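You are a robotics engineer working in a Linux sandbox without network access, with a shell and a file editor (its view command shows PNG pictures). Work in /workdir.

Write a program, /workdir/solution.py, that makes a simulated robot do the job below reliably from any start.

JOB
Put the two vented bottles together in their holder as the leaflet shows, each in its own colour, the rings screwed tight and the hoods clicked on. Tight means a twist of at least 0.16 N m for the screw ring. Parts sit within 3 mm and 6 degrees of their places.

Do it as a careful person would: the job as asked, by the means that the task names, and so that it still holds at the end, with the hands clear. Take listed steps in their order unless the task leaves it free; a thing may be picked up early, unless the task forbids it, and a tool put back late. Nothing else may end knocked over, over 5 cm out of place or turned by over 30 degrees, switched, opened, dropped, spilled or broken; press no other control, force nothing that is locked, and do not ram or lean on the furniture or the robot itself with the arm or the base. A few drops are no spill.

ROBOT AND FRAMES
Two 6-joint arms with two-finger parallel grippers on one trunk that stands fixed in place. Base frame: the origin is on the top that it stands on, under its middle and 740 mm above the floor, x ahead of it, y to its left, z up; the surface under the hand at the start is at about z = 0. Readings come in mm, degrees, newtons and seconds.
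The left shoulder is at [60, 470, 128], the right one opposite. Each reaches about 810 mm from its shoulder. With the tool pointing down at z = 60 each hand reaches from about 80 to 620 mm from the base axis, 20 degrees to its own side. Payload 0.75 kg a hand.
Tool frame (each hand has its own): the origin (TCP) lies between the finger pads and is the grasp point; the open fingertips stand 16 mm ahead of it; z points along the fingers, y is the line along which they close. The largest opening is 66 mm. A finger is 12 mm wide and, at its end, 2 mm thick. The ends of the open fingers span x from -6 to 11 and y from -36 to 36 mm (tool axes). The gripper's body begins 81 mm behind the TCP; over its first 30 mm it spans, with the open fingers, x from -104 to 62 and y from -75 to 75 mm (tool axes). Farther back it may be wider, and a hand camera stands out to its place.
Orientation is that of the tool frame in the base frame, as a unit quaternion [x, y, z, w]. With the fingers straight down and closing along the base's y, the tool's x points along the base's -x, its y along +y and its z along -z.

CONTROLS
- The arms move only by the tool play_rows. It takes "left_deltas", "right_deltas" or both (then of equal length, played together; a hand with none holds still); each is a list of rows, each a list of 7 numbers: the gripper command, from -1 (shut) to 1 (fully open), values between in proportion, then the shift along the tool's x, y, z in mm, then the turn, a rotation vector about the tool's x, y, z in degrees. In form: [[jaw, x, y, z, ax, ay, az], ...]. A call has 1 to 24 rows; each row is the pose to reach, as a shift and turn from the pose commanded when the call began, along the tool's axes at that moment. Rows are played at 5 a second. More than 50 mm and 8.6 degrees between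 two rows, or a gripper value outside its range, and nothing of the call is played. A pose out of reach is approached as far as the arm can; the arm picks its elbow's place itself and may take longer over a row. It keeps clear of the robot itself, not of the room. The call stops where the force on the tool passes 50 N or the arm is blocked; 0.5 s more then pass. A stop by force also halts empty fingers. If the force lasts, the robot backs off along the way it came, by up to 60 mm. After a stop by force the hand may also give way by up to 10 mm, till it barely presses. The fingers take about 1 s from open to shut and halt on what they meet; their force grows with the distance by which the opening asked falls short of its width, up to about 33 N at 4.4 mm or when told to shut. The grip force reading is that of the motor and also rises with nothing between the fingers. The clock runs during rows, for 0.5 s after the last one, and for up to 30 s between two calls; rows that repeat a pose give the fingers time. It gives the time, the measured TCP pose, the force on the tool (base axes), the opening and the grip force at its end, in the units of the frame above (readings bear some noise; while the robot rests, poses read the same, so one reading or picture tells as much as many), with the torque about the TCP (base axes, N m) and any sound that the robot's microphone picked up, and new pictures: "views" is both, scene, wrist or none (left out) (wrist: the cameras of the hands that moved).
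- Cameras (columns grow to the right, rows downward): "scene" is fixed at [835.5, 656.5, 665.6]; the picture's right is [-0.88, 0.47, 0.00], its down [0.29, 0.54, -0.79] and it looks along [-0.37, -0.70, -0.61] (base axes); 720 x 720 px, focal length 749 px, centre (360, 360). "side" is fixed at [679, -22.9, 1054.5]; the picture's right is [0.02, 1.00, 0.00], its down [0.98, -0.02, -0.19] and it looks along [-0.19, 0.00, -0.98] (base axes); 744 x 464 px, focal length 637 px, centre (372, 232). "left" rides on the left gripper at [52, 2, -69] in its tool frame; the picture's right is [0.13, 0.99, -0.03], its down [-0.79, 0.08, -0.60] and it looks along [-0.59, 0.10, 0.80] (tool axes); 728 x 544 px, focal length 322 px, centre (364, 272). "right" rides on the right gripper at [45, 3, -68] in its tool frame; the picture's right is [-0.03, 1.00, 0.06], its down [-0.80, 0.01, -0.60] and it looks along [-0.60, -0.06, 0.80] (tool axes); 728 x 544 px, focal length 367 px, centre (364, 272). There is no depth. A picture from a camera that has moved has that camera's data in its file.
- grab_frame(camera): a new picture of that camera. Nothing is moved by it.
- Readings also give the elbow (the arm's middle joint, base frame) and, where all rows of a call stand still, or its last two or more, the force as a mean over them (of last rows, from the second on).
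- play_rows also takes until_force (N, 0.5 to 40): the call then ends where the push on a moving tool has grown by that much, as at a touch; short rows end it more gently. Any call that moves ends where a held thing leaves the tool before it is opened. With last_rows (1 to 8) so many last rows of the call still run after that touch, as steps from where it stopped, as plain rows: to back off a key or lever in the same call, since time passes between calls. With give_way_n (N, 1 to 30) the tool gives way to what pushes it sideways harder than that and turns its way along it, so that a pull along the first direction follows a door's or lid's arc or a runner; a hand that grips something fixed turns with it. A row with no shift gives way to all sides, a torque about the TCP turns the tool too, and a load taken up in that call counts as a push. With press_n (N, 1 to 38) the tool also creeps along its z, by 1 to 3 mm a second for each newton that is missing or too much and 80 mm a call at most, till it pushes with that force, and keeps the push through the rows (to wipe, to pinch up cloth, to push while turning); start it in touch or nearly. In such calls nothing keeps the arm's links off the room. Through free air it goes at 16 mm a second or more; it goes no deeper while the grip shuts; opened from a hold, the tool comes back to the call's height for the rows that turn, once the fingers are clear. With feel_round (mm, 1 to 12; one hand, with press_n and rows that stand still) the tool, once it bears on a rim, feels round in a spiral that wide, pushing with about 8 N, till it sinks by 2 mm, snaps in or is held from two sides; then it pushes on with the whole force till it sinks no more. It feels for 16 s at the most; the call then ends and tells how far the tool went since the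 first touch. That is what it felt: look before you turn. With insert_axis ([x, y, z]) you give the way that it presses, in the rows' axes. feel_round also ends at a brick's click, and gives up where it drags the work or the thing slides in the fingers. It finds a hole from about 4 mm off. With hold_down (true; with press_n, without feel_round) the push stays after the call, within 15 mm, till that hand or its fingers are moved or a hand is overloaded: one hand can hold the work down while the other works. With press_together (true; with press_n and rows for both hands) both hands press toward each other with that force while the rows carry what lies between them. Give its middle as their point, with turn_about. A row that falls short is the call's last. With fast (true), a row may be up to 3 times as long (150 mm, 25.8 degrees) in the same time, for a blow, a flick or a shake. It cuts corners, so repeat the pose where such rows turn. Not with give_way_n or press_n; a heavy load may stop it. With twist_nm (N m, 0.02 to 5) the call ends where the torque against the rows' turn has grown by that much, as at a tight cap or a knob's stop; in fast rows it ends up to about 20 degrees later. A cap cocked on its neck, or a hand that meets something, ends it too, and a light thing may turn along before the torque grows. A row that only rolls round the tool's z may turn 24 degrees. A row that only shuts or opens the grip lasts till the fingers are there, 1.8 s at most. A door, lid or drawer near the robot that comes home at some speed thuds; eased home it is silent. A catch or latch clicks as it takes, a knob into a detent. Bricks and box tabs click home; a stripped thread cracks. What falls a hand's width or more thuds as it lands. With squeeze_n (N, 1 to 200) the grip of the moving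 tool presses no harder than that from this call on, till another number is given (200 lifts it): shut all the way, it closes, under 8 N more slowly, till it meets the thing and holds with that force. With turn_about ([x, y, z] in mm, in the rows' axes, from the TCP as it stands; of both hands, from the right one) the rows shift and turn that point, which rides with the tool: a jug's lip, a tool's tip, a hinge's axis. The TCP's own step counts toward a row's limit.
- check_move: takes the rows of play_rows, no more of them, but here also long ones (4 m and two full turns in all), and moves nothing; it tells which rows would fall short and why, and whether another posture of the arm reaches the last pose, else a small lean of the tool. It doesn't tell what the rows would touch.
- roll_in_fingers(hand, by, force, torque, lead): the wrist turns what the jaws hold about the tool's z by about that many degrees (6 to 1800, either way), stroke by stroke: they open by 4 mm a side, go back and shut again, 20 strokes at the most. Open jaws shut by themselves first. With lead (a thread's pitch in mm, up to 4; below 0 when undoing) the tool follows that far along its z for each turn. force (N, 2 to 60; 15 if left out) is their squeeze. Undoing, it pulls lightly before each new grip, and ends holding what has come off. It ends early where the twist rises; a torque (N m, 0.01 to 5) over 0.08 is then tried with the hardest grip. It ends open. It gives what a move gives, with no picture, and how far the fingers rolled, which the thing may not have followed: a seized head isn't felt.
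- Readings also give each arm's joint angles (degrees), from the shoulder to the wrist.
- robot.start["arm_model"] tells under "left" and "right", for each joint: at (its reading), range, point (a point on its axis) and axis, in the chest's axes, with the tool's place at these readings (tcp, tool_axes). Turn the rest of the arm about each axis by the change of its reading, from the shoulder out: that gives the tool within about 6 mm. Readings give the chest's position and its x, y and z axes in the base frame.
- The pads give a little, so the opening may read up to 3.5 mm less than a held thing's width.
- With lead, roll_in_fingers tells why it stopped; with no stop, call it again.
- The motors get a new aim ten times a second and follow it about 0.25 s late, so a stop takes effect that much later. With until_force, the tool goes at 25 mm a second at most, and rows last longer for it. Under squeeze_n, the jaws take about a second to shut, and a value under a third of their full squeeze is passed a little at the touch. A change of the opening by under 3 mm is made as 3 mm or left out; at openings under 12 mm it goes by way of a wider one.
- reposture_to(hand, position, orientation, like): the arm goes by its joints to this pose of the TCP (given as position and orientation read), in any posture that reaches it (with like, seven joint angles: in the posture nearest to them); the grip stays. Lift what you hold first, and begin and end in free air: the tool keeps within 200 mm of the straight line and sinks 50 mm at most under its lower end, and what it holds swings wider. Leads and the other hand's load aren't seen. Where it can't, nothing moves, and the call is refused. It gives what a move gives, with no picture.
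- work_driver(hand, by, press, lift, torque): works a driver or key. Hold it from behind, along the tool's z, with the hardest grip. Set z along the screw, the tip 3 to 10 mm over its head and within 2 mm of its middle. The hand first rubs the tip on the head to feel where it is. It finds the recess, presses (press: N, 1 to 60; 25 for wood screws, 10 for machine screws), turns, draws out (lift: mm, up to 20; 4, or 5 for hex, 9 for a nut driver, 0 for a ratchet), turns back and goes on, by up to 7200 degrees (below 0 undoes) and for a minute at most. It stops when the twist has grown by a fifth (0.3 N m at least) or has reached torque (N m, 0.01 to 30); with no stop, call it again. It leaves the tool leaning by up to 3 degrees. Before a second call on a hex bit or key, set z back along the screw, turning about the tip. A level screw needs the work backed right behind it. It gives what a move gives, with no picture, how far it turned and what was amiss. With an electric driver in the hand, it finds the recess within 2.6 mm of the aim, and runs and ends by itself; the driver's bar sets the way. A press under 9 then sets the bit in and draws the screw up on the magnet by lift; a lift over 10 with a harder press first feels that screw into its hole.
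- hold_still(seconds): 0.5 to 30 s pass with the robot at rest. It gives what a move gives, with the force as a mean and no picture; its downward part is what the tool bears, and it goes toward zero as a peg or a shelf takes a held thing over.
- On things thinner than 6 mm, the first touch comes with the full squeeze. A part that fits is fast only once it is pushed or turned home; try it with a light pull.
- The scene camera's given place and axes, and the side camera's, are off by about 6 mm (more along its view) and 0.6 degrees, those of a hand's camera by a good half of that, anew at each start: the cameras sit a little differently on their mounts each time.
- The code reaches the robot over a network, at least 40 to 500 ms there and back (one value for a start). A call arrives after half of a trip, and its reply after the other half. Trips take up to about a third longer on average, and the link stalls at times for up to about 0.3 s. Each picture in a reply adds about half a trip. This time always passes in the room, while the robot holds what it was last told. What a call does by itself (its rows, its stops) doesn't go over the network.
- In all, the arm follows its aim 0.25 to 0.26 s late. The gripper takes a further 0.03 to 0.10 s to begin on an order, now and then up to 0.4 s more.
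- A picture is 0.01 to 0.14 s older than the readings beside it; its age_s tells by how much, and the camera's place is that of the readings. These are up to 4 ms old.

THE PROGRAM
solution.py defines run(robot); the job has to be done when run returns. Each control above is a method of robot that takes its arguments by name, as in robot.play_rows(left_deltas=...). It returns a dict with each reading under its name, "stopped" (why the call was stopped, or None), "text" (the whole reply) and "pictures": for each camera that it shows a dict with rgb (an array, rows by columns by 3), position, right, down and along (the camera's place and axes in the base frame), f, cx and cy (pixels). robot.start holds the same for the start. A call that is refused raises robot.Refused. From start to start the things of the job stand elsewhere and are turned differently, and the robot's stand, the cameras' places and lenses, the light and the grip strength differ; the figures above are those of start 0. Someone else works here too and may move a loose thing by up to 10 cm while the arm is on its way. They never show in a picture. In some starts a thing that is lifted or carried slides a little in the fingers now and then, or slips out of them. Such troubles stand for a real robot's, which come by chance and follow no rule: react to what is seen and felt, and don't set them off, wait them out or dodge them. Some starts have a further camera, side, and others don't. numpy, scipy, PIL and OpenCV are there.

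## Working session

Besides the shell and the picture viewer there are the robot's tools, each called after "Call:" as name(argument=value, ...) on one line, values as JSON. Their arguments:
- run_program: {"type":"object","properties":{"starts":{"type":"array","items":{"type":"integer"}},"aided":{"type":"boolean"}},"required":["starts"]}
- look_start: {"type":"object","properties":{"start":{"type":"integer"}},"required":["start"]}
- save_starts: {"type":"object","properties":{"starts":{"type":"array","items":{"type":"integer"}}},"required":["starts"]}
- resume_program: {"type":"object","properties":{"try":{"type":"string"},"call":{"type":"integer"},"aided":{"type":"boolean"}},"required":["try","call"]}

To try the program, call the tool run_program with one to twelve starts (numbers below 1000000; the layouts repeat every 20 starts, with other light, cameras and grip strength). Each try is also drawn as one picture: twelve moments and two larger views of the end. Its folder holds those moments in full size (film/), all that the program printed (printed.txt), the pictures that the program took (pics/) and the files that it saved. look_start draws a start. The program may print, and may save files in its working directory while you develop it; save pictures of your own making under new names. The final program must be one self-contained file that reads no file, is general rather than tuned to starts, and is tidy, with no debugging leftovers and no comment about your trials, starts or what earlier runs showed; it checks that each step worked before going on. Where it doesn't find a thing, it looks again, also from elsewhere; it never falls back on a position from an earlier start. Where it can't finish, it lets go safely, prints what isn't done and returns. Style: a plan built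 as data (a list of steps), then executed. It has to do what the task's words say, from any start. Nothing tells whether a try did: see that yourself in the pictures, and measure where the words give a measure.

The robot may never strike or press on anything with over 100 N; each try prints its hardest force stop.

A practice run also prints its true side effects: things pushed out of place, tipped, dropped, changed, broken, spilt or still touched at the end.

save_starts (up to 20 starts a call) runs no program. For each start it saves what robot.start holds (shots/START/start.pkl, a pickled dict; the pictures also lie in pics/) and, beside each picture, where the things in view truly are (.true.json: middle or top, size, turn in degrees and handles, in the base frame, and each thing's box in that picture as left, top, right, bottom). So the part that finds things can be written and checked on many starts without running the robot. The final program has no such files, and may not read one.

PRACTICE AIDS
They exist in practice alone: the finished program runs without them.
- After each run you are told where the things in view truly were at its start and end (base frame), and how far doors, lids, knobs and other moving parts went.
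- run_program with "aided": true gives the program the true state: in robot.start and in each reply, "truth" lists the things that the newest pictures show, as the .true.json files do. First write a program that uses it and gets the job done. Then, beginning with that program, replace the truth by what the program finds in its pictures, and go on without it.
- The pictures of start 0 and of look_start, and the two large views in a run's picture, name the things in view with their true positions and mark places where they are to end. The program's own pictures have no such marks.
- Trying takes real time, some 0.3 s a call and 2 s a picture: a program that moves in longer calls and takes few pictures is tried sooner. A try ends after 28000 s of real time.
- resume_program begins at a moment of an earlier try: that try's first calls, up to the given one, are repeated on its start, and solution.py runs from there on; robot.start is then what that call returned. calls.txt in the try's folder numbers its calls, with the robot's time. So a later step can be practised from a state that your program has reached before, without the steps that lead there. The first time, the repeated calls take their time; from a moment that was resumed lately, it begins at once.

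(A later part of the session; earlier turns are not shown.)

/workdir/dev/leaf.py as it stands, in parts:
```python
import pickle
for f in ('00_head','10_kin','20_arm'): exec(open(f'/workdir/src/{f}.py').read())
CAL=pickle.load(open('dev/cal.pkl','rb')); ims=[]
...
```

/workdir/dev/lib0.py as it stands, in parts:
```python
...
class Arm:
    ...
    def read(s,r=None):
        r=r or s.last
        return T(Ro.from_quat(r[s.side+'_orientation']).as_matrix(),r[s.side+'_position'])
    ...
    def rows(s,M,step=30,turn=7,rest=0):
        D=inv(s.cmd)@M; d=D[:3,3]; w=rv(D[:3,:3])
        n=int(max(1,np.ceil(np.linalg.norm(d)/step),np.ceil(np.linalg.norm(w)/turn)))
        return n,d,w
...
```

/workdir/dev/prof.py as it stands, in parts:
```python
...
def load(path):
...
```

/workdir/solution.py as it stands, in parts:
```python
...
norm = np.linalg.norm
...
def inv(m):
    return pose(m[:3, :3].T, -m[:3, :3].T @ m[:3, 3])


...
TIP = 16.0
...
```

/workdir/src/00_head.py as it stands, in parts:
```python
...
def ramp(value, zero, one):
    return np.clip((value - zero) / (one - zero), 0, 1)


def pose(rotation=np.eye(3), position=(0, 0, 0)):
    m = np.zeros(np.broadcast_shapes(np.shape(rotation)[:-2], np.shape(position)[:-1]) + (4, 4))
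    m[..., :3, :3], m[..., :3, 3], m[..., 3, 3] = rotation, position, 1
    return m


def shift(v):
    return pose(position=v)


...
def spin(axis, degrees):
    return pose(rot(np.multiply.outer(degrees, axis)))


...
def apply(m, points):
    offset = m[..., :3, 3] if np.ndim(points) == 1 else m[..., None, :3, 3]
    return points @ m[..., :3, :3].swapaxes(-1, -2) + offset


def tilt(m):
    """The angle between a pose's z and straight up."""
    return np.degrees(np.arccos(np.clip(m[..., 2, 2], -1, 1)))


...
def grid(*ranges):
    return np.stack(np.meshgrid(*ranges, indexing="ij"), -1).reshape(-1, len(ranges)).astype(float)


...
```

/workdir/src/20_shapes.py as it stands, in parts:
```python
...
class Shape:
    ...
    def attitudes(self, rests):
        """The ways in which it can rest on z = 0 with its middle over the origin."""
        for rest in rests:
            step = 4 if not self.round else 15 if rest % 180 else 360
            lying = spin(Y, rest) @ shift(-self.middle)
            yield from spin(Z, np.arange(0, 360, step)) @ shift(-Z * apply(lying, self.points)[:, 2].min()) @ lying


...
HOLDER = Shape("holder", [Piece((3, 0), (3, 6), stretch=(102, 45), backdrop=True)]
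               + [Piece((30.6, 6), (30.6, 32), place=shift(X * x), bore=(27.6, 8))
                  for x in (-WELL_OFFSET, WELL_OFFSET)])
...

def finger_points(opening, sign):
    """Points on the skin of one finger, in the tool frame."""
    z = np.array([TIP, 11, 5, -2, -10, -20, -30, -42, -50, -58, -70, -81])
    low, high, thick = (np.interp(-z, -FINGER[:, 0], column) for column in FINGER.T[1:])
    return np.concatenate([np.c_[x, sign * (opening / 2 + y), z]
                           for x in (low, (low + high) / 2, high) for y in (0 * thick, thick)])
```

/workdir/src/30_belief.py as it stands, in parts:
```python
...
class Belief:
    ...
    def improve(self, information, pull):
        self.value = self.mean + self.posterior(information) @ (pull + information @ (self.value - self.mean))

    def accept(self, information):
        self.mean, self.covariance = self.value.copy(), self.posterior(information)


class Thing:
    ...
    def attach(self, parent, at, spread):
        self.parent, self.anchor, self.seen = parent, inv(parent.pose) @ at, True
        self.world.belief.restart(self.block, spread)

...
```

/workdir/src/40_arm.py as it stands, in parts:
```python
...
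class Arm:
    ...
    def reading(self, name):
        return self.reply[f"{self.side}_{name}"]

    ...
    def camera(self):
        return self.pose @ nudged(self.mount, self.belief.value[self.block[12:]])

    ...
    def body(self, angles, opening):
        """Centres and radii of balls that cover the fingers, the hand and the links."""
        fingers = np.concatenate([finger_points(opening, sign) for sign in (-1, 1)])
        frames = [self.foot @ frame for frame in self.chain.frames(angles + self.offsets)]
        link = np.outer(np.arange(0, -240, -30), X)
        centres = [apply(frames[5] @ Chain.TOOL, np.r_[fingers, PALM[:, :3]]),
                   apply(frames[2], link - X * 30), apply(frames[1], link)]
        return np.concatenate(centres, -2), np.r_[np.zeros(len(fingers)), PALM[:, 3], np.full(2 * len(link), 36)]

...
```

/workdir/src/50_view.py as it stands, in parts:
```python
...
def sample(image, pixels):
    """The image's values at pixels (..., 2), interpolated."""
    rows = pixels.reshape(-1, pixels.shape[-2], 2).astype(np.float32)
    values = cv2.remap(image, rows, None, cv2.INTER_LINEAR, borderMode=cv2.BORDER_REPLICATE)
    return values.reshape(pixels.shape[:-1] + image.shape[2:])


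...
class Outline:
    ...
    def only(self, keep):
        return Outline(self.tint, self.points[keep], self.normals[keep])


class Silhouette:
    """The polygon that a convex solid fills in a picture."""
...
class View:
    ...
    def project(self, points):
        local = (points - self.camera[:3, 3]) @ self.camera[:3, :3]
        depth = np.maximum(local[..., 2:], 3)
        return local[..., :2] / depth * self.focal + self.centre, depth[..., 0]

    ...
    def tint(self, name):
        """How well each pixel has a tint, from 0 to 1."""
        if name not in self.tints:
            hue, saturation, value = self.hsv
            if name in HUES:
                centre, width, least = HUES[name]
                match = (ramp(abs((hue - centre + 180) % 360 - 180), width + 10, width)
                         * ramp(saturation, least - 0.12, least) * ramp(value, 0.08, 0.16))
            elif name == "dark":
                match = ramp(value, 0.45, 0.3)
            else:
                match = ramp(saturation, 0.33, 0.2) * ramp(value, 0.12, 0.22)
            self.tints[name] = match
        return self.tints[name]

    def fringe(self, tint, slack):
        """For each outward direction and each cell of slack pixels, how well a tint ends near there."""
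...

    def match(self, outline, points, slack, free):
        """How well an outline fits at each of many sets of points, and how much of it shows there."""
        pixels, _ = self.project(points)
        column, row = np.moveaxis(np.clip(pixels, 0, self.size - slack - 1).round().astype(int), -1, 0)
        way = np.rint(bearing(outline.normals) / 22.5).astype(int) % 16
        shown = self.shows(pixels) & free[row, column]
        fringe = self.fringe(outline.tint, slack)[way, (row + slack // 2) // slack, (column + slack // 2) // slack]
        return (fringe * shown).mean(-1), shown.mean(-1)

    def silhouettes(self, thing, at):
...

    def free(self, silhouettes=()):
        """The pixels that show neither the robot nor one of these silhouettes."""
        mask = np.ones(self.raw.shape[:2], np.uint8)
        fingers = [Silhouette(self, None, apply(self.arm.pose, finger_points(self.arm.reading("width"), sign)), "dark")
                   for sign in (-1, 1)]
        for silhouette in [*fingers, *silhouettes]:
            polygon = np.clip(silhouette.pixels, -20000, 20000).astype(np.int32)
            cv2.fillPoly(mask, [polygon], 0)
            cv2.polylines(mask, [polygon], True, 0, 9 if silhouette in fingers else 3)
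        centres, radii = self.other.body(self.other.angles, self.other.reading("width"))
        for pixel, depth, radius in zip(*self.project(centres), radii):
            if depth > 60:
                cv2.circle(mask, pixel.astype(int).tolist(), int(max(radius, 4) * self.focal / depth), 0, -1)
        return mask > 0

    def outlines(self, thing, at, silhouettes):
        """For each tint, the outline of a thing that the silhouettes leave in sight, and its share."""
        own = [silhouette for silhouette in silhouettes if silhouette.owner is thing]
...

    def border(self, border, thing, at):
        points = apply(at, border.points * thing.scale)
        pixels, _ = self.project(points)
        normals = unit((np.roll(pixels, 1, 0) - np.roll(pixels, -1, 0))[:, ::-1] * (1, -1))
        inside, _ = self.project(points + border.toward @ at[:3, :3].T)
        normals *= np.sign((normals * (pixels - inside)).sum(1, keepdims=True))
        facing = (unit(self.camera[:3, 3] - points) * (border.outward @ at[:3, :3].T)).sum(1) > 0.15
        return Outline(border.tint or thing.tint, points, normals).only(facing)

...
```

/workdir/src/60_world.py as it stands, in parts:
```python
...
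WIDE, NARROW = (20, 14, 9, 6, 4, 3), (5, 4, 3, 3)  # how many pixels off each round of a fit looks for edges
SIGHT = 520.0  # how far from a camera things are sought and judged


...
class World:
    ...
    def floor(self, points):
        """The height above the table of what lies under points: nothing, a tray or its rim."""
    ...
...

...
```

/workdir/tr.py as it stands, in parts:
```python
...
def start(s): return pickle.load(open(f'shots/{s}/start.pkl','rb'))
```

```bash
        """Notes that a thing rests on the table near a pose: upright, if it is on level ground."""
        middle = shift(thing.shape.middle * thing.scale)
        level = levelled(at @ middle) @ inv(middle)
        floor = self.floor(thing.points(level)[:len(CIRCLE)]) * thing.shape.round
        level[2, 3] = self.table.height + floor[0]
        if not thing.shape.round:
            thing.attach(self.table, level, (30, 30, 0.1, 0.03, 0.03, 10))
        elif tilt(at) < 12 and np.ptp(floor) < 0.5 and abs(level[2, 3] - at[2, 3]) < 7:
            thing.attach(self.table, level, (30, 30, 0.5, 0.3, 0.3, 0.3))
        else:
            thing.attach(self.table, at, (30, 30, 5, 8, 8, 8))

    def fit(self, views, things, reaches, fingers=False):
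        """Moves the unknowns until the outlines of things lie on the edges in the views."""
        for reach in reaches:
            rows, evidence = [np.zeros((0, len(self.belief.value) + 1))], {thing: [] for thing in things}
            for view in views:
                view.aim()
                poses = {thing: thing.pose for thing in self.in_sight}
                silhouettes = [s for thing, at in poses.items() for s in view.silhouettes(thing, at)]
                free, camera = view.free(), view.arm.camera_twists()
                if fingers:
                    rows.append(self.equations(view, view.fingertips(), view.arm.twists() - camera, reach)[0])
                for thing in things:
                    for outline, count in view.outlines(thing, poses[thing], silhouettes).values():
                        pixels = view.project(outline.points)[0]
                        column, row = np.clip(pixels, 0, view.size - 1).astype(int).T
                        outline = outline.only(view.shows(pixels) & free[row, column])
                        if len(outline.points) < 8:
                            continue
                        origin = poses[thing][:3, 3] if thing.shape.scales else None
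                        equations, support = self.equations(view, outline, thing.twists() - camera, reach, origin)
                        rows.append(equations)
                        if outline.tint == thing.tint:
                            evidence[thing].append(Evidence(view, len(outline.points) / count, support))
            rows = np.concatenate(rows)
            information = rows[:, :-1].T @ rows[:, :-1]
            self.belief.improve(information, rows[:, :-1].T @ rows[:, -1])
        return information, evidence

    def equations(self, view, outline, twists, reach, origin=None):
        """Weighted rows (slopes, then miss) for an outline, and the share of it that has an edge."""
        wrenches = view.wrenches(outline)
        doubt = np.sqrt(((wrenches @ (twists @ self.belief.covariance @ twists.T)) * wrenches).sum(1).max())
        reach = int(min(reach, 4 + 3 * doubt))
        miss, quality = view.measure(outline, reach)
        noise = np.hypot(max(0.7, reach / 4), 0.4 * norm(wrenches[:, :3], axis=1))
        support = np.mean(quality * ramp(abs(miss) / noise, 2.2, 1.2))
        weight = quality / (1 + (miss / noise / 1.5) ** 2) ** 2 * ramp(support, 0.1, 0.4)
        weight *= {"clear": 0.15, "pale": 0.5}.get(outline.tint, 1.0)
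        slopes = wrenches @ twists
        if origin is not None:
            slopes[:, self.scale_block[0]] = (wrenches[:, :3] * (outline.points - origin)).sum(1) / self.scale
        return np.c_[slopes, miss] * (np.sqrt(weight) / noise)[:, None], support

    def register(self, view):
        """Turns a camera whose pose is in doubt until the known things are roughly in their places."""
        poses = {thing: thing.pose for thing in self.in_sight}
        silhouettes = [s for thing, at in poses.items() for s in view.silhouettes(thing, at)]
        outlines = [outline.only(slice(None, None, 3)) for thing, at in poses.items()
                    for outline, _ in view.outlines(thing, at, silhouettes).values()
                    if outline.tint == thing.tint and len(outline.points) > 8]
        if not outlines:
            return
        twists, free = view.arm.camera_twists(), view.free()
        covariance = twists @ self.belief.covariance @ twists.T
        best = np.zeros(6)
        for spread in (1.2, 0.5, 0.2):
            trials = best + np.r_[[np.zeros(6)], self.random.multivariate_normal(np.zeros(6), covariance, 1500) * spread]
            back = inv(pose(rot(np.degrees(trials[:, 3:])), trials[:, :3]))
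            matches = [view.match(outline, apply(back, outline.points), 6, free) for outline in outlines]
            merit = sum((found - 0.25 * shown) * len(outline.points)
                        for outline, (found, shown) in zip(outlines, matches))
            best = trials[np.argmax(merit - 0.2 * (trials * np.linalg.solve(covariance, trials.T).T).sum(1))]
        self.belief.value = self.belief.mean + self.belief.covariance @ twists.T @ np.linalg.solve(covariance, best)

    def balance(self, view):
        """Learns a camera's white from the holder and the leaflet."""
        white = [s for thing in (self.holder, self.leaflet) if thing.seen for s in view.silhouettes(thing, thing.pose)]
        pixels = view.raw[~view.free(white) & view.free() & (view.tint("pale") > 0.5) & (view.raw.max(2) < 250)]
        if len(pixels) > 1500:
            view.arm.white[:] = np.median(pixels / pixels.mean(1, keepdims=True), 0)
            view.develop()

    def candidates(self, view, thing, rests, free):
        """The poses on the table at which a thing's outline fits the view best."""
        shape = thing.shape
        slack, step = (2, 3.0) if shape.round else (6, 8.0)
        offsets = grid(*[np.arange(-10, 10) * step] * 2, [0])
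        cells = grid(np.arange(60, 800, 20 * step), np.arange(-800, 800, 20 * step), [self.table.height])
        cells = cells[norm(cells - view.camera[:3, 3], axis=1) < SIGHT + 2 * shape.extent * (not shape.round)]
        if shape.round:
            cells += np.outer(self.floor(cells).clip(0, TRAY_FLOOR), Z)
            pixels, _ = view.project(cells + shape.middle)
            busy = cv2.blur(view.fringe(thing.tint, slack).max(0) * free[::slack, ::slack], (9, 9))
            busy = sample(cv2.dilate(busy, np.ones((50, 50), np.uint8)), pixels / slack) if len(cells) else 0
            cells = cells[(busy > 0.15) & (abs(pixels - view.centre) < view.size / 2 + 40).all(1)]
        found = []
        for cell, attitude in itertools.product(cells, shape.attitudes(rests)):
            at = pose(attitude[:3, :3], cell + attitude[:3, 3] * thing.scale)
            if not shape.round and not 55 < bearing(at[:3, 0]) < 125:
                continue
            outline, count = view.outlines(thing, at, view.silhouettes(thing, at)).get(thing.tint, (None, 0))
            if count > 8:
                outline = outline.only(slice(None, None, max(1, count // 40)))
                fits, shown = view.match(outline, outline.points + offsets[:, None], slack, free)
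                merit = fits / (shown + 0.2)
                found.append((merit.max(), shift(offsets[merit.argmax()]) @ at))
        kept = []
        for merit, at in sorted(found, key=lambda entry: -entry[0]):
            if merit > 0.15 and len(kept) < 4 and all(
                    norm(thing.points(at) - thing.points(rival), axis=1).mean() > 20 for rival in kept):
                kept.append(at)
        return kept

    def trial(self, view, thing, at):
        """Fits a thing near a pose, and tells how well and where. What is known stays as it was."""
        saved, state = copy.deepcopy(vars(self.belief)), dict(vars(thing))
        lean = 0.1 if not thing.shape.round else 3 if tilt(at) < 1 else 8
        thing.attach(self.table, at, (15, 15, 3 if thing.shape.round else 0.1, lean, lean, 10))
        _, evidence = self.fit([view], [thing], NARROW if thing.shape.round else WIDE[1:])
        merit = sum(e.support * ramp(e.shown, 0.1, 0.5 if thing.shape.round else 0.25) for e in evidence[thing])
        solid = [s for s, piece in zip(view.silhouettes(thing, thing.pose), thing.shape.pieces)
                 if s.tint == thing.tint and (piece.backdrop or not piece.bore)]
        if solid:
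            pixels = np.concatenate([view.project((s.outline().points + 1.5 * s.corners.mean(0)) / 2.5)[0] for s in solid])
            pixels = pixels[view.shows(pixels)].astype(int)
            pixels = pixels[view.free()[pixels[:, 1], pixels[:, 0]]]
            merit *= ramp(view.tint(thing.tint)[pixels[:, 1], pixels[:, 0]].sum() / max(len(pixels), 1), 0.2, 0.7)
        seen_as = inv(view.arm.camera) @ thing.pose
        vars(self.belief).update(saved)
        vars(thing).update(state)
        view.aim()
        return merit, seen_as

    def search(self, view, things, toppled):
        """Looks for lost things in a view; for those that have toppled too, if asked."""
        free = view.free([s for thing in self.in_sight for s in view.silhouettes(thing, thing.pose)
                          if not s.backdrop or thing is self.leaflet or not things[0].shape.round])
        finds = []
        for thing in {(thing.shape, thing.tint): thing for thing in things}.values():
            rests = thing.shape.rests if toppled or thing.shape is VENT else (0,)
            finds += [(*self.trial(view, thing, at), thing) for at in self.candidates(view, thing, rests, free)]
        for merit, seen_as, like in sorted(finds, key=lambda entry: -entry[0]):
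            at = view.camera @ seen_as
            lost = [thing for thing in things if not thing.seen and (thing.shape, thing.tint) == (like.shape, like.tint)]
            if merit > 0.55 and lost and not self.occupied(like, at):
                self.lay(lost[0], at)
                self.belief.accept(self.fit([view], lost[:1], WIDE[1:])[0])
                view.aim()

    def occupied(self, thing, at):
        middle = apply(at, thing.shape.middle * thing.scale)
        return any(norm((other.middle - middle)[:2]) < (25 if thing.shape.round else 90)
                   for other in self.in_sight if other.shape.round == thing.shape.round)

    def look(self, *arms, survey=False, toppled=False):
        """Takes a picture with each arm, and brings the model up to date. Returns the views."""
        views = [View(arm, self.other(arm)) for arm in arms]
        if survey:
            self.register(views[0])
        information, self.evidence = self.fit(views, self.in_sight, WIDE, fingers=survey)
        self.belief.accept(information)
        for thing, evidence in self.evidence.items():
            plain = [e.support for e in evidence if e.shown > 0.45 and norm(thing.middle - e.view.camera[:3, 3]) < SIGHT]
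            if plain and max(plain) < 0.25 and thing.parent is self.table:
                thing.seen = False
        for view, round_ones in itertools.product(views, (False, True)):
            view.aim()
            if survey:
                self.balance(view)
            lost = [thing for thing in self.things if not thing.seen and thing.shape.round == round_ones]
            if lost:
                self.search(view, lost, toppled)
        for view in views:
            view.fringes.clear()
        return views

    def adjust(self, views):
        """Fits everything anew to all these views together."""
        for view in views:
            view.develop()
            self.belief.forget(view.arm.wobble, Arm.WOBBLE)
        for arm in self.arms:
            self.belief.forget(arm.block, Arm.SPREAD)
        self.belief.forget(self.table.block, Table.SPREAD)
        self.belief.forget(self.scale_block, self.SCALE_SPREAD)
        for thing in self.in_sight:
            self.lay(thing, thing.pose)
        information, self.evidence = self.fit(views, self.in_sight, (8, *NARROW), fingers=True)
        self.belief.accept(information)


E
cat > dev/load.py <<'E'
import glob,pickle,sys,time,os
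os.environ['OPENBLAS_NUM_THREADS']='1'
for f in sorted(glob.glob('/workdir/src/*.py')): exec(compile(open(f).read(),f,'exec'))
np.set_printoptions(precision=1,suppress=True,linewidth=220,floatmode='fixed')
NAME={'vented bottle':'bottle','vent tube':'vent','latex teat':'teat','screw ring':'ring','bottle hood':'hood','twin bottle holder':'holder','bottle parts tray':'tray','leaflet':'leaflet'}
def overlay(w,v,k=1,things=None):
    v.aim(); im=cv2.resize(np.ascontiguousarray(v.rgb.clip(0,255).astype(np.uint8)[...,::-1]),None,fx=k,fy=k,interpolation=cv2.INTER_CUBIC if k>1 else cv2.INTER_AREA)
    S=[s for t in w.in_sight for s in v.silhouettes(t,t.pose)]; free=v.free()
    cs,_=cv2.findContours(cv2.resize(free.astype(np.uint8),None,fx=k,fy=k),cv2.RETR_LIST,cv2.CHAIN_APPROX_SIMPLE); cv2.drawContours(im,cs,-1,(255,0,255),1)
    for o in [o for t in things or w.in_sight for o,_ in v.outlines(t,t.pose,S).values()]+[v.fingertips()]:
        if len(o.points)<2: continue
        m,q=v.measure(o,3)
        for p,a,b in zip(v.project(o.points)[0],m,q):
            if v.shows(p): cv2.circle(im,((p+.5)*k-.5).round().astype(int).tolist(),0 if k<.7 else 1,(0,255,0) if abs(a)<1.3 and b>.5 else (0,0,255),-1)
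    return im
def sheet(ims,cols,name='v/a.png'):
    ims=list(ims); ims+=[ims[0]*0]*(-len(ims)%cols); cv2.imwrite('/workdir/'+name,np.vstack([np.hstack(ims[i:i+cols]) for i in range(0,len(ims),cols)]))
E
cat > dev/t_survey.py <<'E'
from load import *
def survey(run,verbose=False):
    log=pickle.load(open(run+'/log.pkl','rb'))
    class R:
        start=log[0][2]
        def grab_frame(s,camera): return log[s.i][2]
    r=R(); w=World(r); views=[]
    for a,base in((w.left,4),(w.right,18)):
        w.other(a).note(log[base-1][2])
        for k in (6,1,0,2,3,4,5):
            r.i=base+2*k; a.note(log[r.i-1][2]); t=time.time(); before={x for x in w.things if x.seen}
            views+=w.look(a,survey=True)
            if verbose: print(r.i,'%.1fs'%(time.time()-t),'+',[str(x) for x in w.things if x.seen and x not in before],'-',[str(x) for x in before if not x.seen],' '.join('%s %.2f'%(x.shape.name[:3],e[0].support) for x,e in w.evidence.items() if e))
    w.adjust(views)
    return w,views,list({(t['name'],tuple(t['centre'])):t for e in log[4:] for t in e[2].get('truth',[])}.values())
def report(w,T):
    out=[]
    for x in w.things:
        if not x.seen: out.append(f'{x} MISSING'); continue
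        t=min((t for t in T if NAME.get(t['name'])==x.shape.name),key=lambda t:norm(t['centre']-x.middle)); d=x.middle-t['centre']
        out.append('%s %.0f,%.0f,%.0f%s'%(x.shape.name[:3],*d,' t%.0f/%d'%(tilt(x.pose),t['tilt']) if t['tilt'] or tilt(x.pose)>2 else ''))
    print('scale %.3f/%.3f'%(w.scale,[t for t in T if 'tray' in t['name']][0]['size'][0]/280),'|'.join(out))
if __name__=='__main__':
    for s in sys.argv[1:]:
        t=time.time(); w,views,T=survey(f'runs/011_start{s}',len(sys.argv)==2); print(s,'%.0fs'%(time.time()-t),end=' '); report(w,T)
        if len(sys.argv)==2: sheet([overlay(w,v,.55) for v in views],5)
E
python3 dev/t_survey.py 10
```

```text
16 5.2s + ['tray', 'tray', 'holder', 'leaflet', 'blue vent', 'latex teat', 'teal hood', 'orange ring'] - [] 
6 2.6s + [] - [] tra 0.74 tra 0.60 hol 0.79 ven 0.84 tea 1.00 hoo 0.77 rin 0.98
4 1.3s + ['teal bottle'] - [] tra 0.65 tra 0.86 ven 0.88 tea 1.00 hoo 0.84 rin 0.99
8 1.1s + [] - [] tra 0.80 tra 0.45 hol 0.75 lea 0.72 tea 1.00 rin 1.00
10 2.1s + [] - [] tra 0.72 tra 0.49 hol 0.76 lea 0.18 rin 1.00
12 1.8s + [] - [] tra 0.88 hol 0.65 bot 0.96 ven 0.94 tea 1.00 hoo 0.78 rin 0.99
14 1.2s + [] - [] tra 0.32 tra 0.37 hol 0.62 bot 0.96 ven 0.97 tea 1.00 hoo 0.68 rin 1.00
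30 2.8s + ['teal ring', 'orange bottle', 'blue vent', 'latex teat', 'orange hood'] - [] tra 0.83 tra 0.73 hol 0.69 bot 0.86 ven 0.83 tea 0.99 hoo 0.78 rin 0.71
20 0.4s + [] - [] tra 0.52 hol 0.50 lea 0.18 rin 0.97 bot 0.97 ven 0.97 tea 1.00 hoo 0.66
18 0.4s + [] - [] tra 0.47 hol 0.79 lea 0.19 rin 0.99 bot 0.90 ven 0.98 tea 0.99 hoo 0.76
22 0.4s + [] - [] tra 0.79 tra 0.29 hol 0.67 bot 0.87 ven 0.88 tea 0.97 rin 0.96 hoo 1.00 tea 1.00 rin 0.76
24 0.4s + [] - [] tra 0.74 tra 0.52 hol 0.78 bot 0.90 ven 0.73 tea 1.00 rin 1.00 hoo 0.94 tea 1.00 rin 0.80
26 0.4s + [] - [] tra 0.30 tra 0.66 hol 0.66 rin 0.99 ven 0.99 tea 1.00 hoo 0.77
28 0.4s + [] - [] tra 0.44 tra 0.49 hol 0.73 lea 0.43 rin 0.98 ven 0.91 tea 1.00 hoo 0.68
10 22s scale 0.979/0.979 tra -5,6,1|tra -240,-259,1|hol -5,2,1|lea -85,-336,1|bot -5,5,1|ven -4,4,-1 t75/77|tea -5,3,1|rin -4,0,-3|hoo -5,4,1|bot -5,-2,-2|ven -4,-0,-2|tea -5,-0,-1|rin -5,4,-1|hoo -4,-1,-2
```

View /workdir/v/a.png

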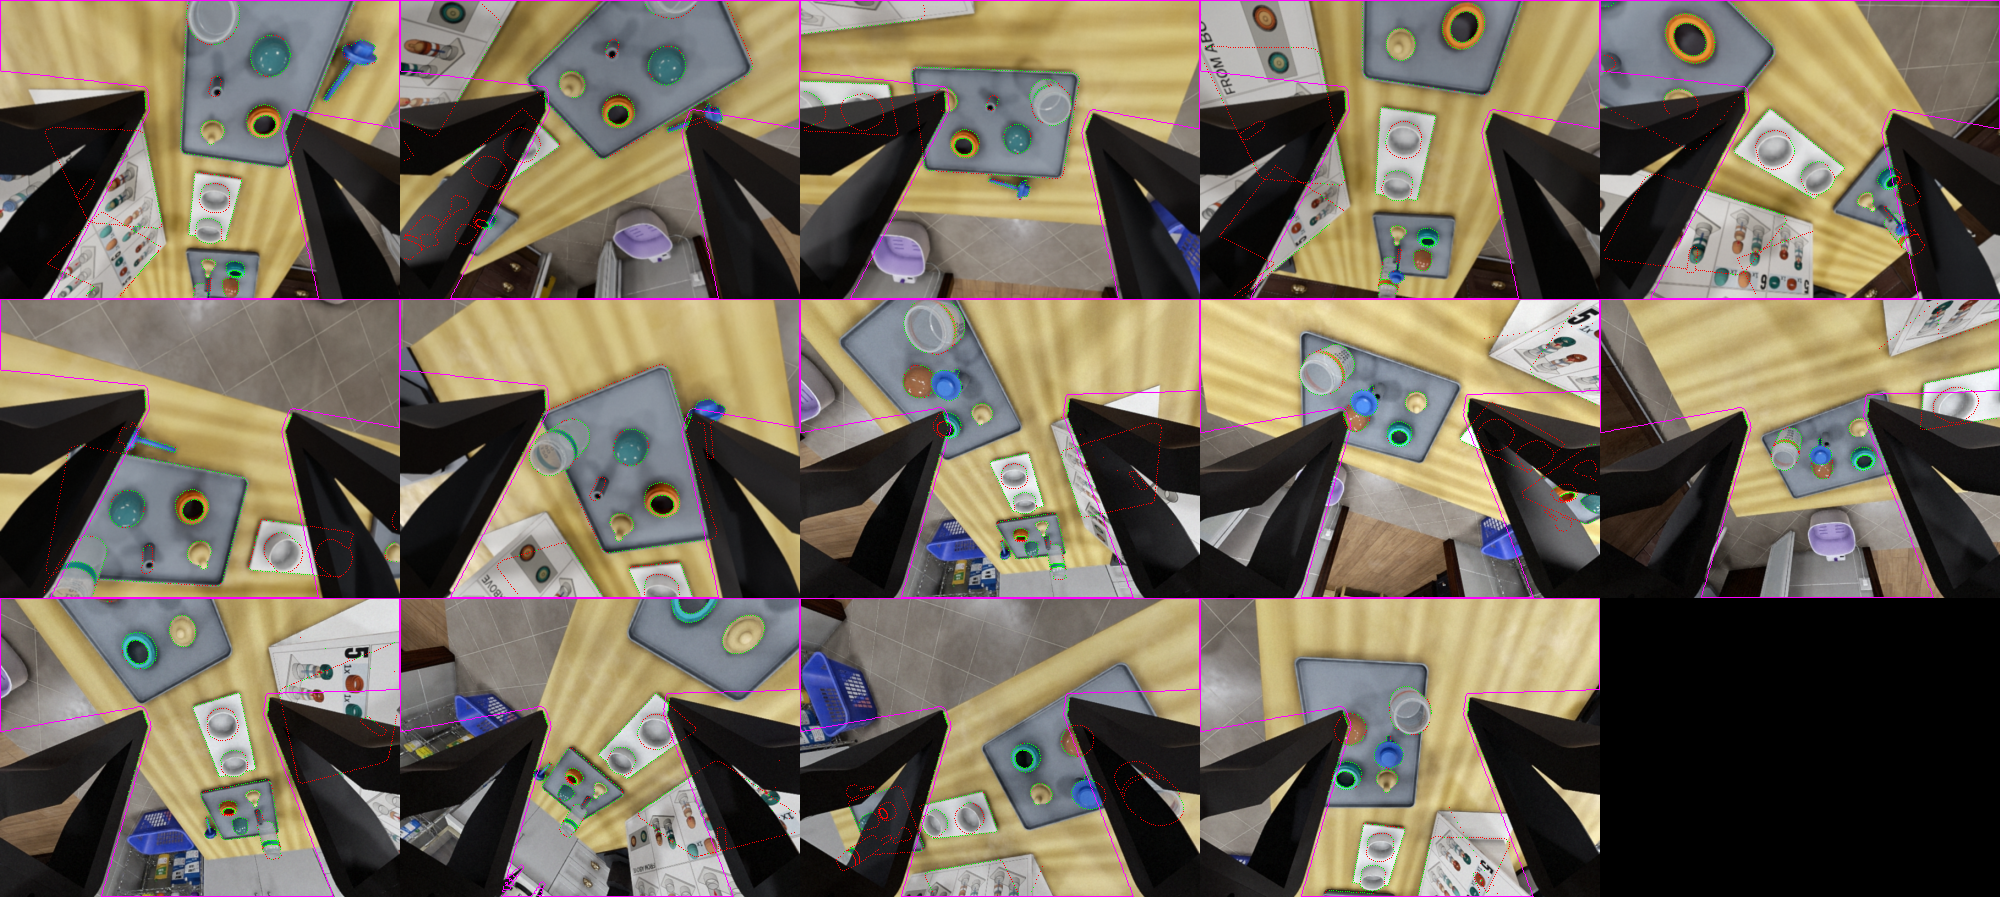

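```bash
cd /workdir && cat > dev/ed.py <<'E'
import re
def sub(f,a,b,n=1):
    p=f'/workdir/src/{f}.py' if '/' not in f else f; s=open(p).read(); assert s.count(a)>=1,(f,a); assert n!=1 or s.count(a)==1,(f,a,'many'); open(p,'w').write(s.replace(a,b))
def func(f,name,new):
    "replace a whole def (method or function) by new text"
    p=f'/workdir/src/{f}.py' if '/' not in f else f; s=open(p).read(); ms=list(re.finditer(r'^( *)def %s\(.*?(?=\n\n+(?: {0,4}(?:def |class |@|# ---)|[A-Z_]+.* = )|\n*\Z)'%name,s,re.S|re.M)); assert len(ms)==1,(f,name,len(ms)); m=ms[0]
    open(p,'w').write(s[:m.start()]+new.strip('\n')+s[m.end():] if new.strip() else s[:m.start()].rstrip('\n')+s[m.end():])
E
python3 - <<'E'
import sys; sys.path.insert(0,'dev')
from ed import *
func('60_world','candidates','''
    def candidates(self, views, thing, rests):
        """The poses on the table at which a thing's outline fits the views best."""
        shape = thing.shape
        slack, step = (2, 3.0) if shape.round else (6, 8.0)
        offsets = grid(*[np.arange(-10, 10) * step] * 2, [0])
        cells = grid(np.arange(90, 800, 20 * step), np.arange(-800, 801, 20 * step), [self.table.height])
        cells[:, 2] += self.floor(cells).clip(0, TRAY_FLOOR) * shape.round
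        frees = [view.free([s for other in self.in_sight for s in view.silhouettes(other, other.pose)
                            if not s.backdrop or other is self.leaflet or not shape.round]) for view in views]
        worth = [view.busy(cells + shape.middle, shape.extent + 14 * step, thing.tint, slack, free)
                 for view, free in zip(views, frees)]
        found = []
        for (cell, *worthy), attitude in itertools.product(zip(cells, *worth), shape.attitudes(rests)):
            at = pose(attitude[:3, :3], cell + attitude[:3, 3] * thing.scale)
            tally = np.zeros((2, len(offsets)))
            for view, free in itertools.compress(zip(views, frees), worthy):
                outline, count = view.outlines(thing, at, view.silhouettes(thing, at)).get(thing.tint, (None, 0))
                if count > 8:
                    outline = outline.only(slice(None, None, max(1, count // 40)))
                    tally += view.match(outline, outline.points + offsets[:, None], slack, free)
            merit = tally[0] / (tally[1] + 0.25 * len(views) ** 0.5)
            found.append((merit.max(), at, offsets[merit.argmax()]))
        kept = []
        for merit, at, offset in sorted(found, key=lambda entry: -entry[0]):
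            if merit < 0.15 or len(kept) == 4:
                break
            if all(norm(thing.points(at) + offset - thing.points(rival), axis=1).mean() > 20 for rival in kept):
                kept.append(shift(offset) @ at)
        return kept
''')
func('60_world','trial','''
    def trial(self, views, thing, at):
        """Fits a thing near a pose. Tells how well, and where from the first camera, but notes nothing."""
        saved, state, shape = copy.deepcopy(vars(self.belief)), dict(vars(thing)), thing.shape
        lean = 0.1 if not shape.round else 3 if tilt(at) < 1 else 8
        thing.attach(self.table, at, (15, 15, 3 if shape.round else 0.1, lean, lean, 10))
        evidence = self.fit(views, [thing], NARROW if shape.round else WIDE[1:])[1][thing]
        shown = sum(e.shown for e in evidence)
        merit = sum(e.support * e.shown / shown * e.view.filled(thing) for e in evidence) * ramp(shown, 0.2, 0.55)
        seen_as = inv(views[0].arm.camera) @ thing.pose
        vars(self.belief).update(saved)
        vars(thing).update(state)
        for view in views:
            view.aim()
        return merit, seen_as
''')
func('60_world','search','''
    def search(self, views, things, toppled=False):
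        """Looks for those of these things that are lost; also for toppled ones, if asked."""
        finds = []
        for thing in {(thing.shape, thing.tint): thing for thing in things if not thing.seen}.values():
            rests = thing.shape.rests if toppled or thing.shape is VENT else (0,)
            finds += [(*self.trial(views, thing, at), thing) for at in self.candidates(views, thing, rests)]
        for merit, seen_as, like in sorted(finds, key=lambda entry: -entry[0]):
            at = views[0].camera @ seen_as
            lost = [thing for thing in things if not thing.seen and (thing.shape, thing.tint) == (like.shape, like.tint)]
            if merit > 0.55 and lost and not self.occupied(like, at):
                self.lay(lost[0], at)
                self.belief.accept(self.fit(views, lost[:1], WIDE[1:])[0])
''')
func('60_world','occupied','''
    def occupied(self, thing, at):
        middle = apply(at, thing.shape.middle * thing.scale)
        return any(norm((other.middle - middle)[:2]) < (25 if thing.shape.round else 120)
                   for other in self.in_sight if other.shape.round == thing.shape.round)
''')
sub('60_world','''        for view, round_ones in itertools.product(views, (False, True)):
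            view.aim()
            if survey:
                self.balance(view)
            lost = [thing for thing in self.things if not thing.seen and thing.shape.round == round_ones]
            if lost:
                self.search(view, lost, toppled)
        for view in views:
            view.fringes.clear()
''','''        for view in views:
            self.search([view], [*self.trays, self.holder])
            if survey:
                self.balance(view)
            self.search([view], self.parts, toppled)
            view.fringes.clear()
''')
sub('60_world','''            self.belief.improve(information, rows[:, :-1].T @ rows[:, -1])
        return''','''            self.belief.improve(information, rows[:, :-1].T @ rows[:, -1])
        for view in views:
            view.aim()
        return''')
sub('60_world','''        self.belief.accept(information)


''','''        self.belief.accept(information)
        self.search(views, [self.leaflet])
        self.search(views, [*self.trays, self.holder])
        self.search(views, self.parts, toppled=True)


''')
sub('60_world','SIGHT = 520.0  # how far from a camera things are sought and judged\n','')
sub('50_view','WAYS = ','SIGHT = 520.0  # how far from a camera things are sought and judged\nWAYS = ')
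sub('50_view','''    def match(self''','''    def busy(self, points, radius, tint, slack, free):
        """Whether a tint ends anywhere within a radius of each point."""
        edges = cv2.blur(self.fringe(tint, slack).max(0) * free[::slack, ::slack], (9, 9)) > 0.15
        apart = cv2.distanceTransform((~edges).astype(np.uint8), cv2.DIST_L2, 3) * slack
        pixels, depth = self.project(points)
        nearest = np.clip(pixels, 0, self.size - 1)
        off = (sample(apart, nearest / slack) + norm(pixels - nearest, axis=1)) * depth / self.focal
        return (off < radius) & (depth > 20) & (norm(points - self.camera[:3, 3], axis=1) < SIGHT + radius / 2)

    def match(self''')
sub('50_view','''    def border(self''','''    def filled(self, thing):
        """How well a thing's solid pieces have its tint, from 0 to 1."""
        points = [(s.outline().points + 1.5 * s.corners.mean(0)) / 2.5
                  for s, piece in zip(self.silhouettes(thing, thing.pose), thing.shape.pieces)
                  if s.tint == thing.tint and (piece.backdrop or not piece.bore)]
        if not points:
            return 1.0
        pixels = self.project(np.concatenate(points))[0]
        shown = self.shows(pixels, self.free())
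        return ramp((sample(self.tint(thing.tint), pixels) * shown).sum() / max(shown.sum(), 1), 0.2, 0.7)

    def border(self''')
func('50_view','shows','''
    def shows(self, pixels, free):
        column, row = np.moveaxis(np.clip(pixels, 0, self.size - 1).astype(int), -1, 0)
        return free[row, column]
''')
sub('50_view','shown = self.shows(pixels) & free[row, column]','shown = free[row, column]')
sub('50_view','np.clip(pixels, 0, self.size - slack - 1)','np.clip(pixels, 0, self.size - slack)')
func('50_view','free','''
    def free(self, silhouettes=()):
        """The pixels, away from the frame, that show neither the robot nor one of these silhouettes."""
        mask = np.pad(np.ones(self.size[::-1] - 14, np.uint8), 7)
        fingers = [Silhouette(self, None, cuts[i:i + 2].reshape(-1, 3), "dark") for sign in (-1, 1)
                   for cuts in [apply(self.arm.pose, finger_cuts(self.arm.reading("width"), sign, FINGER[:, 0]))]
                   for i in range(2)]
        for silhouette in [*fingers, *silhouettes]:
            polygon = np.clip(silhouette.pixels, -20000, 20000).astype(np.int32)
            cv2.fillPoly(mask, [polygon], 0)
            cv2.polylines(mask, [polygon], True, 0, 9 if silhouette in fingers else 3)
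        centres, radii = self.other.body(self.other.angles, self.other.reading("width"))
        for pixel, depth, radius in zip(*self.project(centres), radii):
            if depth > 60:
                cv2.circle(mask, pixel.astype(int).tolist(), int(max(radius, 4) * self.focal / depth), 0, -1)
        return mask > 0
''')
sub('50_view','''            else:
                match = ramp(saturation, 0.33, 0.2) * ramp(value, 0.12, 0.22)''','''            else:
                warmth = (self.rgb[..., 0] - self.rgb[..., 2]) / (255 * value + 10)
                match = ramp(warmth, 0.24, 0.14) * ramp(saturation, 0.5, 0.38) * ramp(value, 0.08, 0.16)''')
func('20_shapes','finger_points','''
def finger_cuts(opening, sign, z):
    """For each z, six points round one finger, in the tool frame."""
    low, high, thick = (np.interp(-z, -FINGER[:, 0], column) for column in FINGER.T[1:])
    return np.stack([np.c_[x, sign * (opening / 2 + y), z]
                     for x in (low, (low + high) / 2, high) for y in (0 * thick, thick)], 1)
''')
sub('40_arm','''fingers = np.concatenate([finger_points(opening, sign) for sign in (-1, 1)])''','''cuts = np.array([TIP, 11, 5, -2, -10, -20, -30, -42, -50, -58, -70, -81])
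        fingers = np.reshape([finger_cuts(opening, sign, cuts) for sign in (-1, 1)], (-1, 3))''')
sub('60_world','''                        pixels = view.project(outline.points)[0]
                        column, row = np.clip(pixels, 0, view.size - 1).astype(int).T
                        outline = outline.only(view.shows(pixels) & free[row, column])
''','''                        outline = outline.only(view.shows(view.project(outline.points)[0], free))
''')
sub('20_shapes','place=shift(X * x), bore=(27.6, 8))','place=shift(X * x), bore=(27.6, 8), tint="clear")')
sub('20_shapes','''            step = 4 if not self.round else 15 if rest % 180 else 360
''','''            yaws = np.arange(0, 360, 15 if rest % 180 else 360) if self.round else np.arange(50, 131, 4)
''')
sub('20_shapes','spin(Z, np.arange(0, 360, step)) @','spin(Z, yaws) @')
sub('dev/load.py','if v.shows(p):','if v.shows(p,free) or o.tint=="dark":')
E
(python3 dev/t_survey.py 10 1 5 7 11 > v/o1.txt 2>&1 &  python3 dev/t_survey.py 13 14 17 18 19 > v/o2.txt 2>&1; wait); cat v/o1.txt v/o2.txt
```

```text
/workdir/src/50_view.py:119: RuntimeWarning: overflow encountered in multiply
  apart = cv2.distanceTransform((~edges).astype(np.uint8), cv2.DIST_L2, 3) * slack
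10 57s scale 0.976/0.979 tra -6,4,1|tra -253,-185,1|hol -7,1,2|leaflet MISSING|bot -6,4,1|ven -5,3,-1 t76/77|tea -6,2,1|rin -6,-1,-3|hoo -5,3,1|bot 89,-119,1|ven -6,-1,-2|tea -6,-1,-1|rin -6,2,-0|hoo -7,-2,-2
1 161s scale 1.019/0.932 tra -2,31,8|tra -167,-169,8|hol -155,-48,7|leaflet MISSING|bot 1,8,6|ven 4,2,20 t139/0|tea 9,12,8|rin 22,19,7|hoo -3,8,4|bot 10,1,9|blue vent MISSING|latex teat MISSING|orange ring MISSING|hoo 12,4,7
5 39s scale 0.952/0.957 tra 5,5,3|tra -256,-179,3|hol 6,1,3|leaflet MISSING|bot 5,-0,-1|ven 5,4,1 t83/84|tea 5,4,2|rin 5,4,1|hoo 5,3,3|bot 5,4,2|ven 227,297,21 t137/84|tea 6,1,-0|rin 5,0,-1|hoo 5,-0,-1
7 91s scale 0.938/0.946 tra -12,1,3|tra -9,-2,3|hol -10,-1,3|lea -12,-2,3|bot -7,-1,4|ven -11,-0,2 t134/134|tea -11,1,3|rin -11,1,1|hoo -12,1,2|bot -11,1,3|ven -8,-1,2|tea -9,-1,3|rin -9,-1,2|hoo -9,-0,4
11 35s scale 0.955/0.961 tra -1,2,3|tra -0,-2,4|hol -0,-1,4|leaflet MISSING|bot -1,-2,3|ven -1,2,2 t76/76|tea -1,1,4|rin -0,-1,3|hoo -0,-2,4|bot -1,2,3|ven 151,283,23 t138/76|tea 282,-72,0|rin -0,1,3|hoo -1,2,3
/workdir/src/50_view.py:119: RuntimeWarning: overflow encountered in multiply
  apart = cv2.distanceTransform((~edges).astype(np.uint8), cv2.DIST_L2, 3) * slack
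13 43s scale 0.999/1.004 tra 4,-0,4|tra -311,-201,4|hol 2,-4,3|leaflet MISSING|bot 4,-1,3|ven 4,-1,3 t85/82|tea 4,-1,3|rin 2,-4,-0|hoo 2,-4,-0|bot 2,-5,0|ven 2,-5,-1|tea 2,-4,1|rin 4,-2,2|hoo 4,-2,3
14 46s scale 1.002/1.007 tra 1,-2,4|tra -244,-188,4|hol -3,-5,4|leaflet MISSING|bot -7,-5,0|ven 1,-3,4 t76/76|tea -1,-3,4|rin -0,-4,2|hoo -6,-5,1|bot 1,-3,4|ven -6,-5,0|tea -5,-6,1|rin -5,-5,-0|hoo 2,-5,4
17 36s scale 0.935/0.943 tra -226,-163,6|tra -1,1,6|hol -2,4,6|leaflet MISSING|bot -3,3,4|ven -3,5,3|tea -2,4,3|rin -3,4,2|hoo 0,2,6|bot -0,2,7|ven 138,370,-18 t95/0|tea -0,2,5|rin -1,3,5|hoo -3,4,3
18 85s scale 1.025/1.029 tra -10,4,3|tra -7,-2,3|hol -9,1,3|leaflet MISSING|bot -6,-1,3|ven -9,4,0 t88/87|tea -9,3,2|rin -9,3,1|hoo -10,2,2|bot -10,3,3|ven -7,-0,3|tea -8,-0,3|rin -7,-0,2|hoo -7,0,2
19 42s scale 1.011/1.011 tra 6,-0,1|tra -235,-257,1|hol 4,-4,1|leaflet MISSING|bot 6,-1,0|ven 6,-2,-1 t87/87|tea 5,-1,1|rin 3,-6,-2|hoo 3,-7,-2|bot 3,-6,-2|ven 3,-7,-2|tea 3,-5,-1|rin 6,-1,-0|hoo 6,-1,1
```

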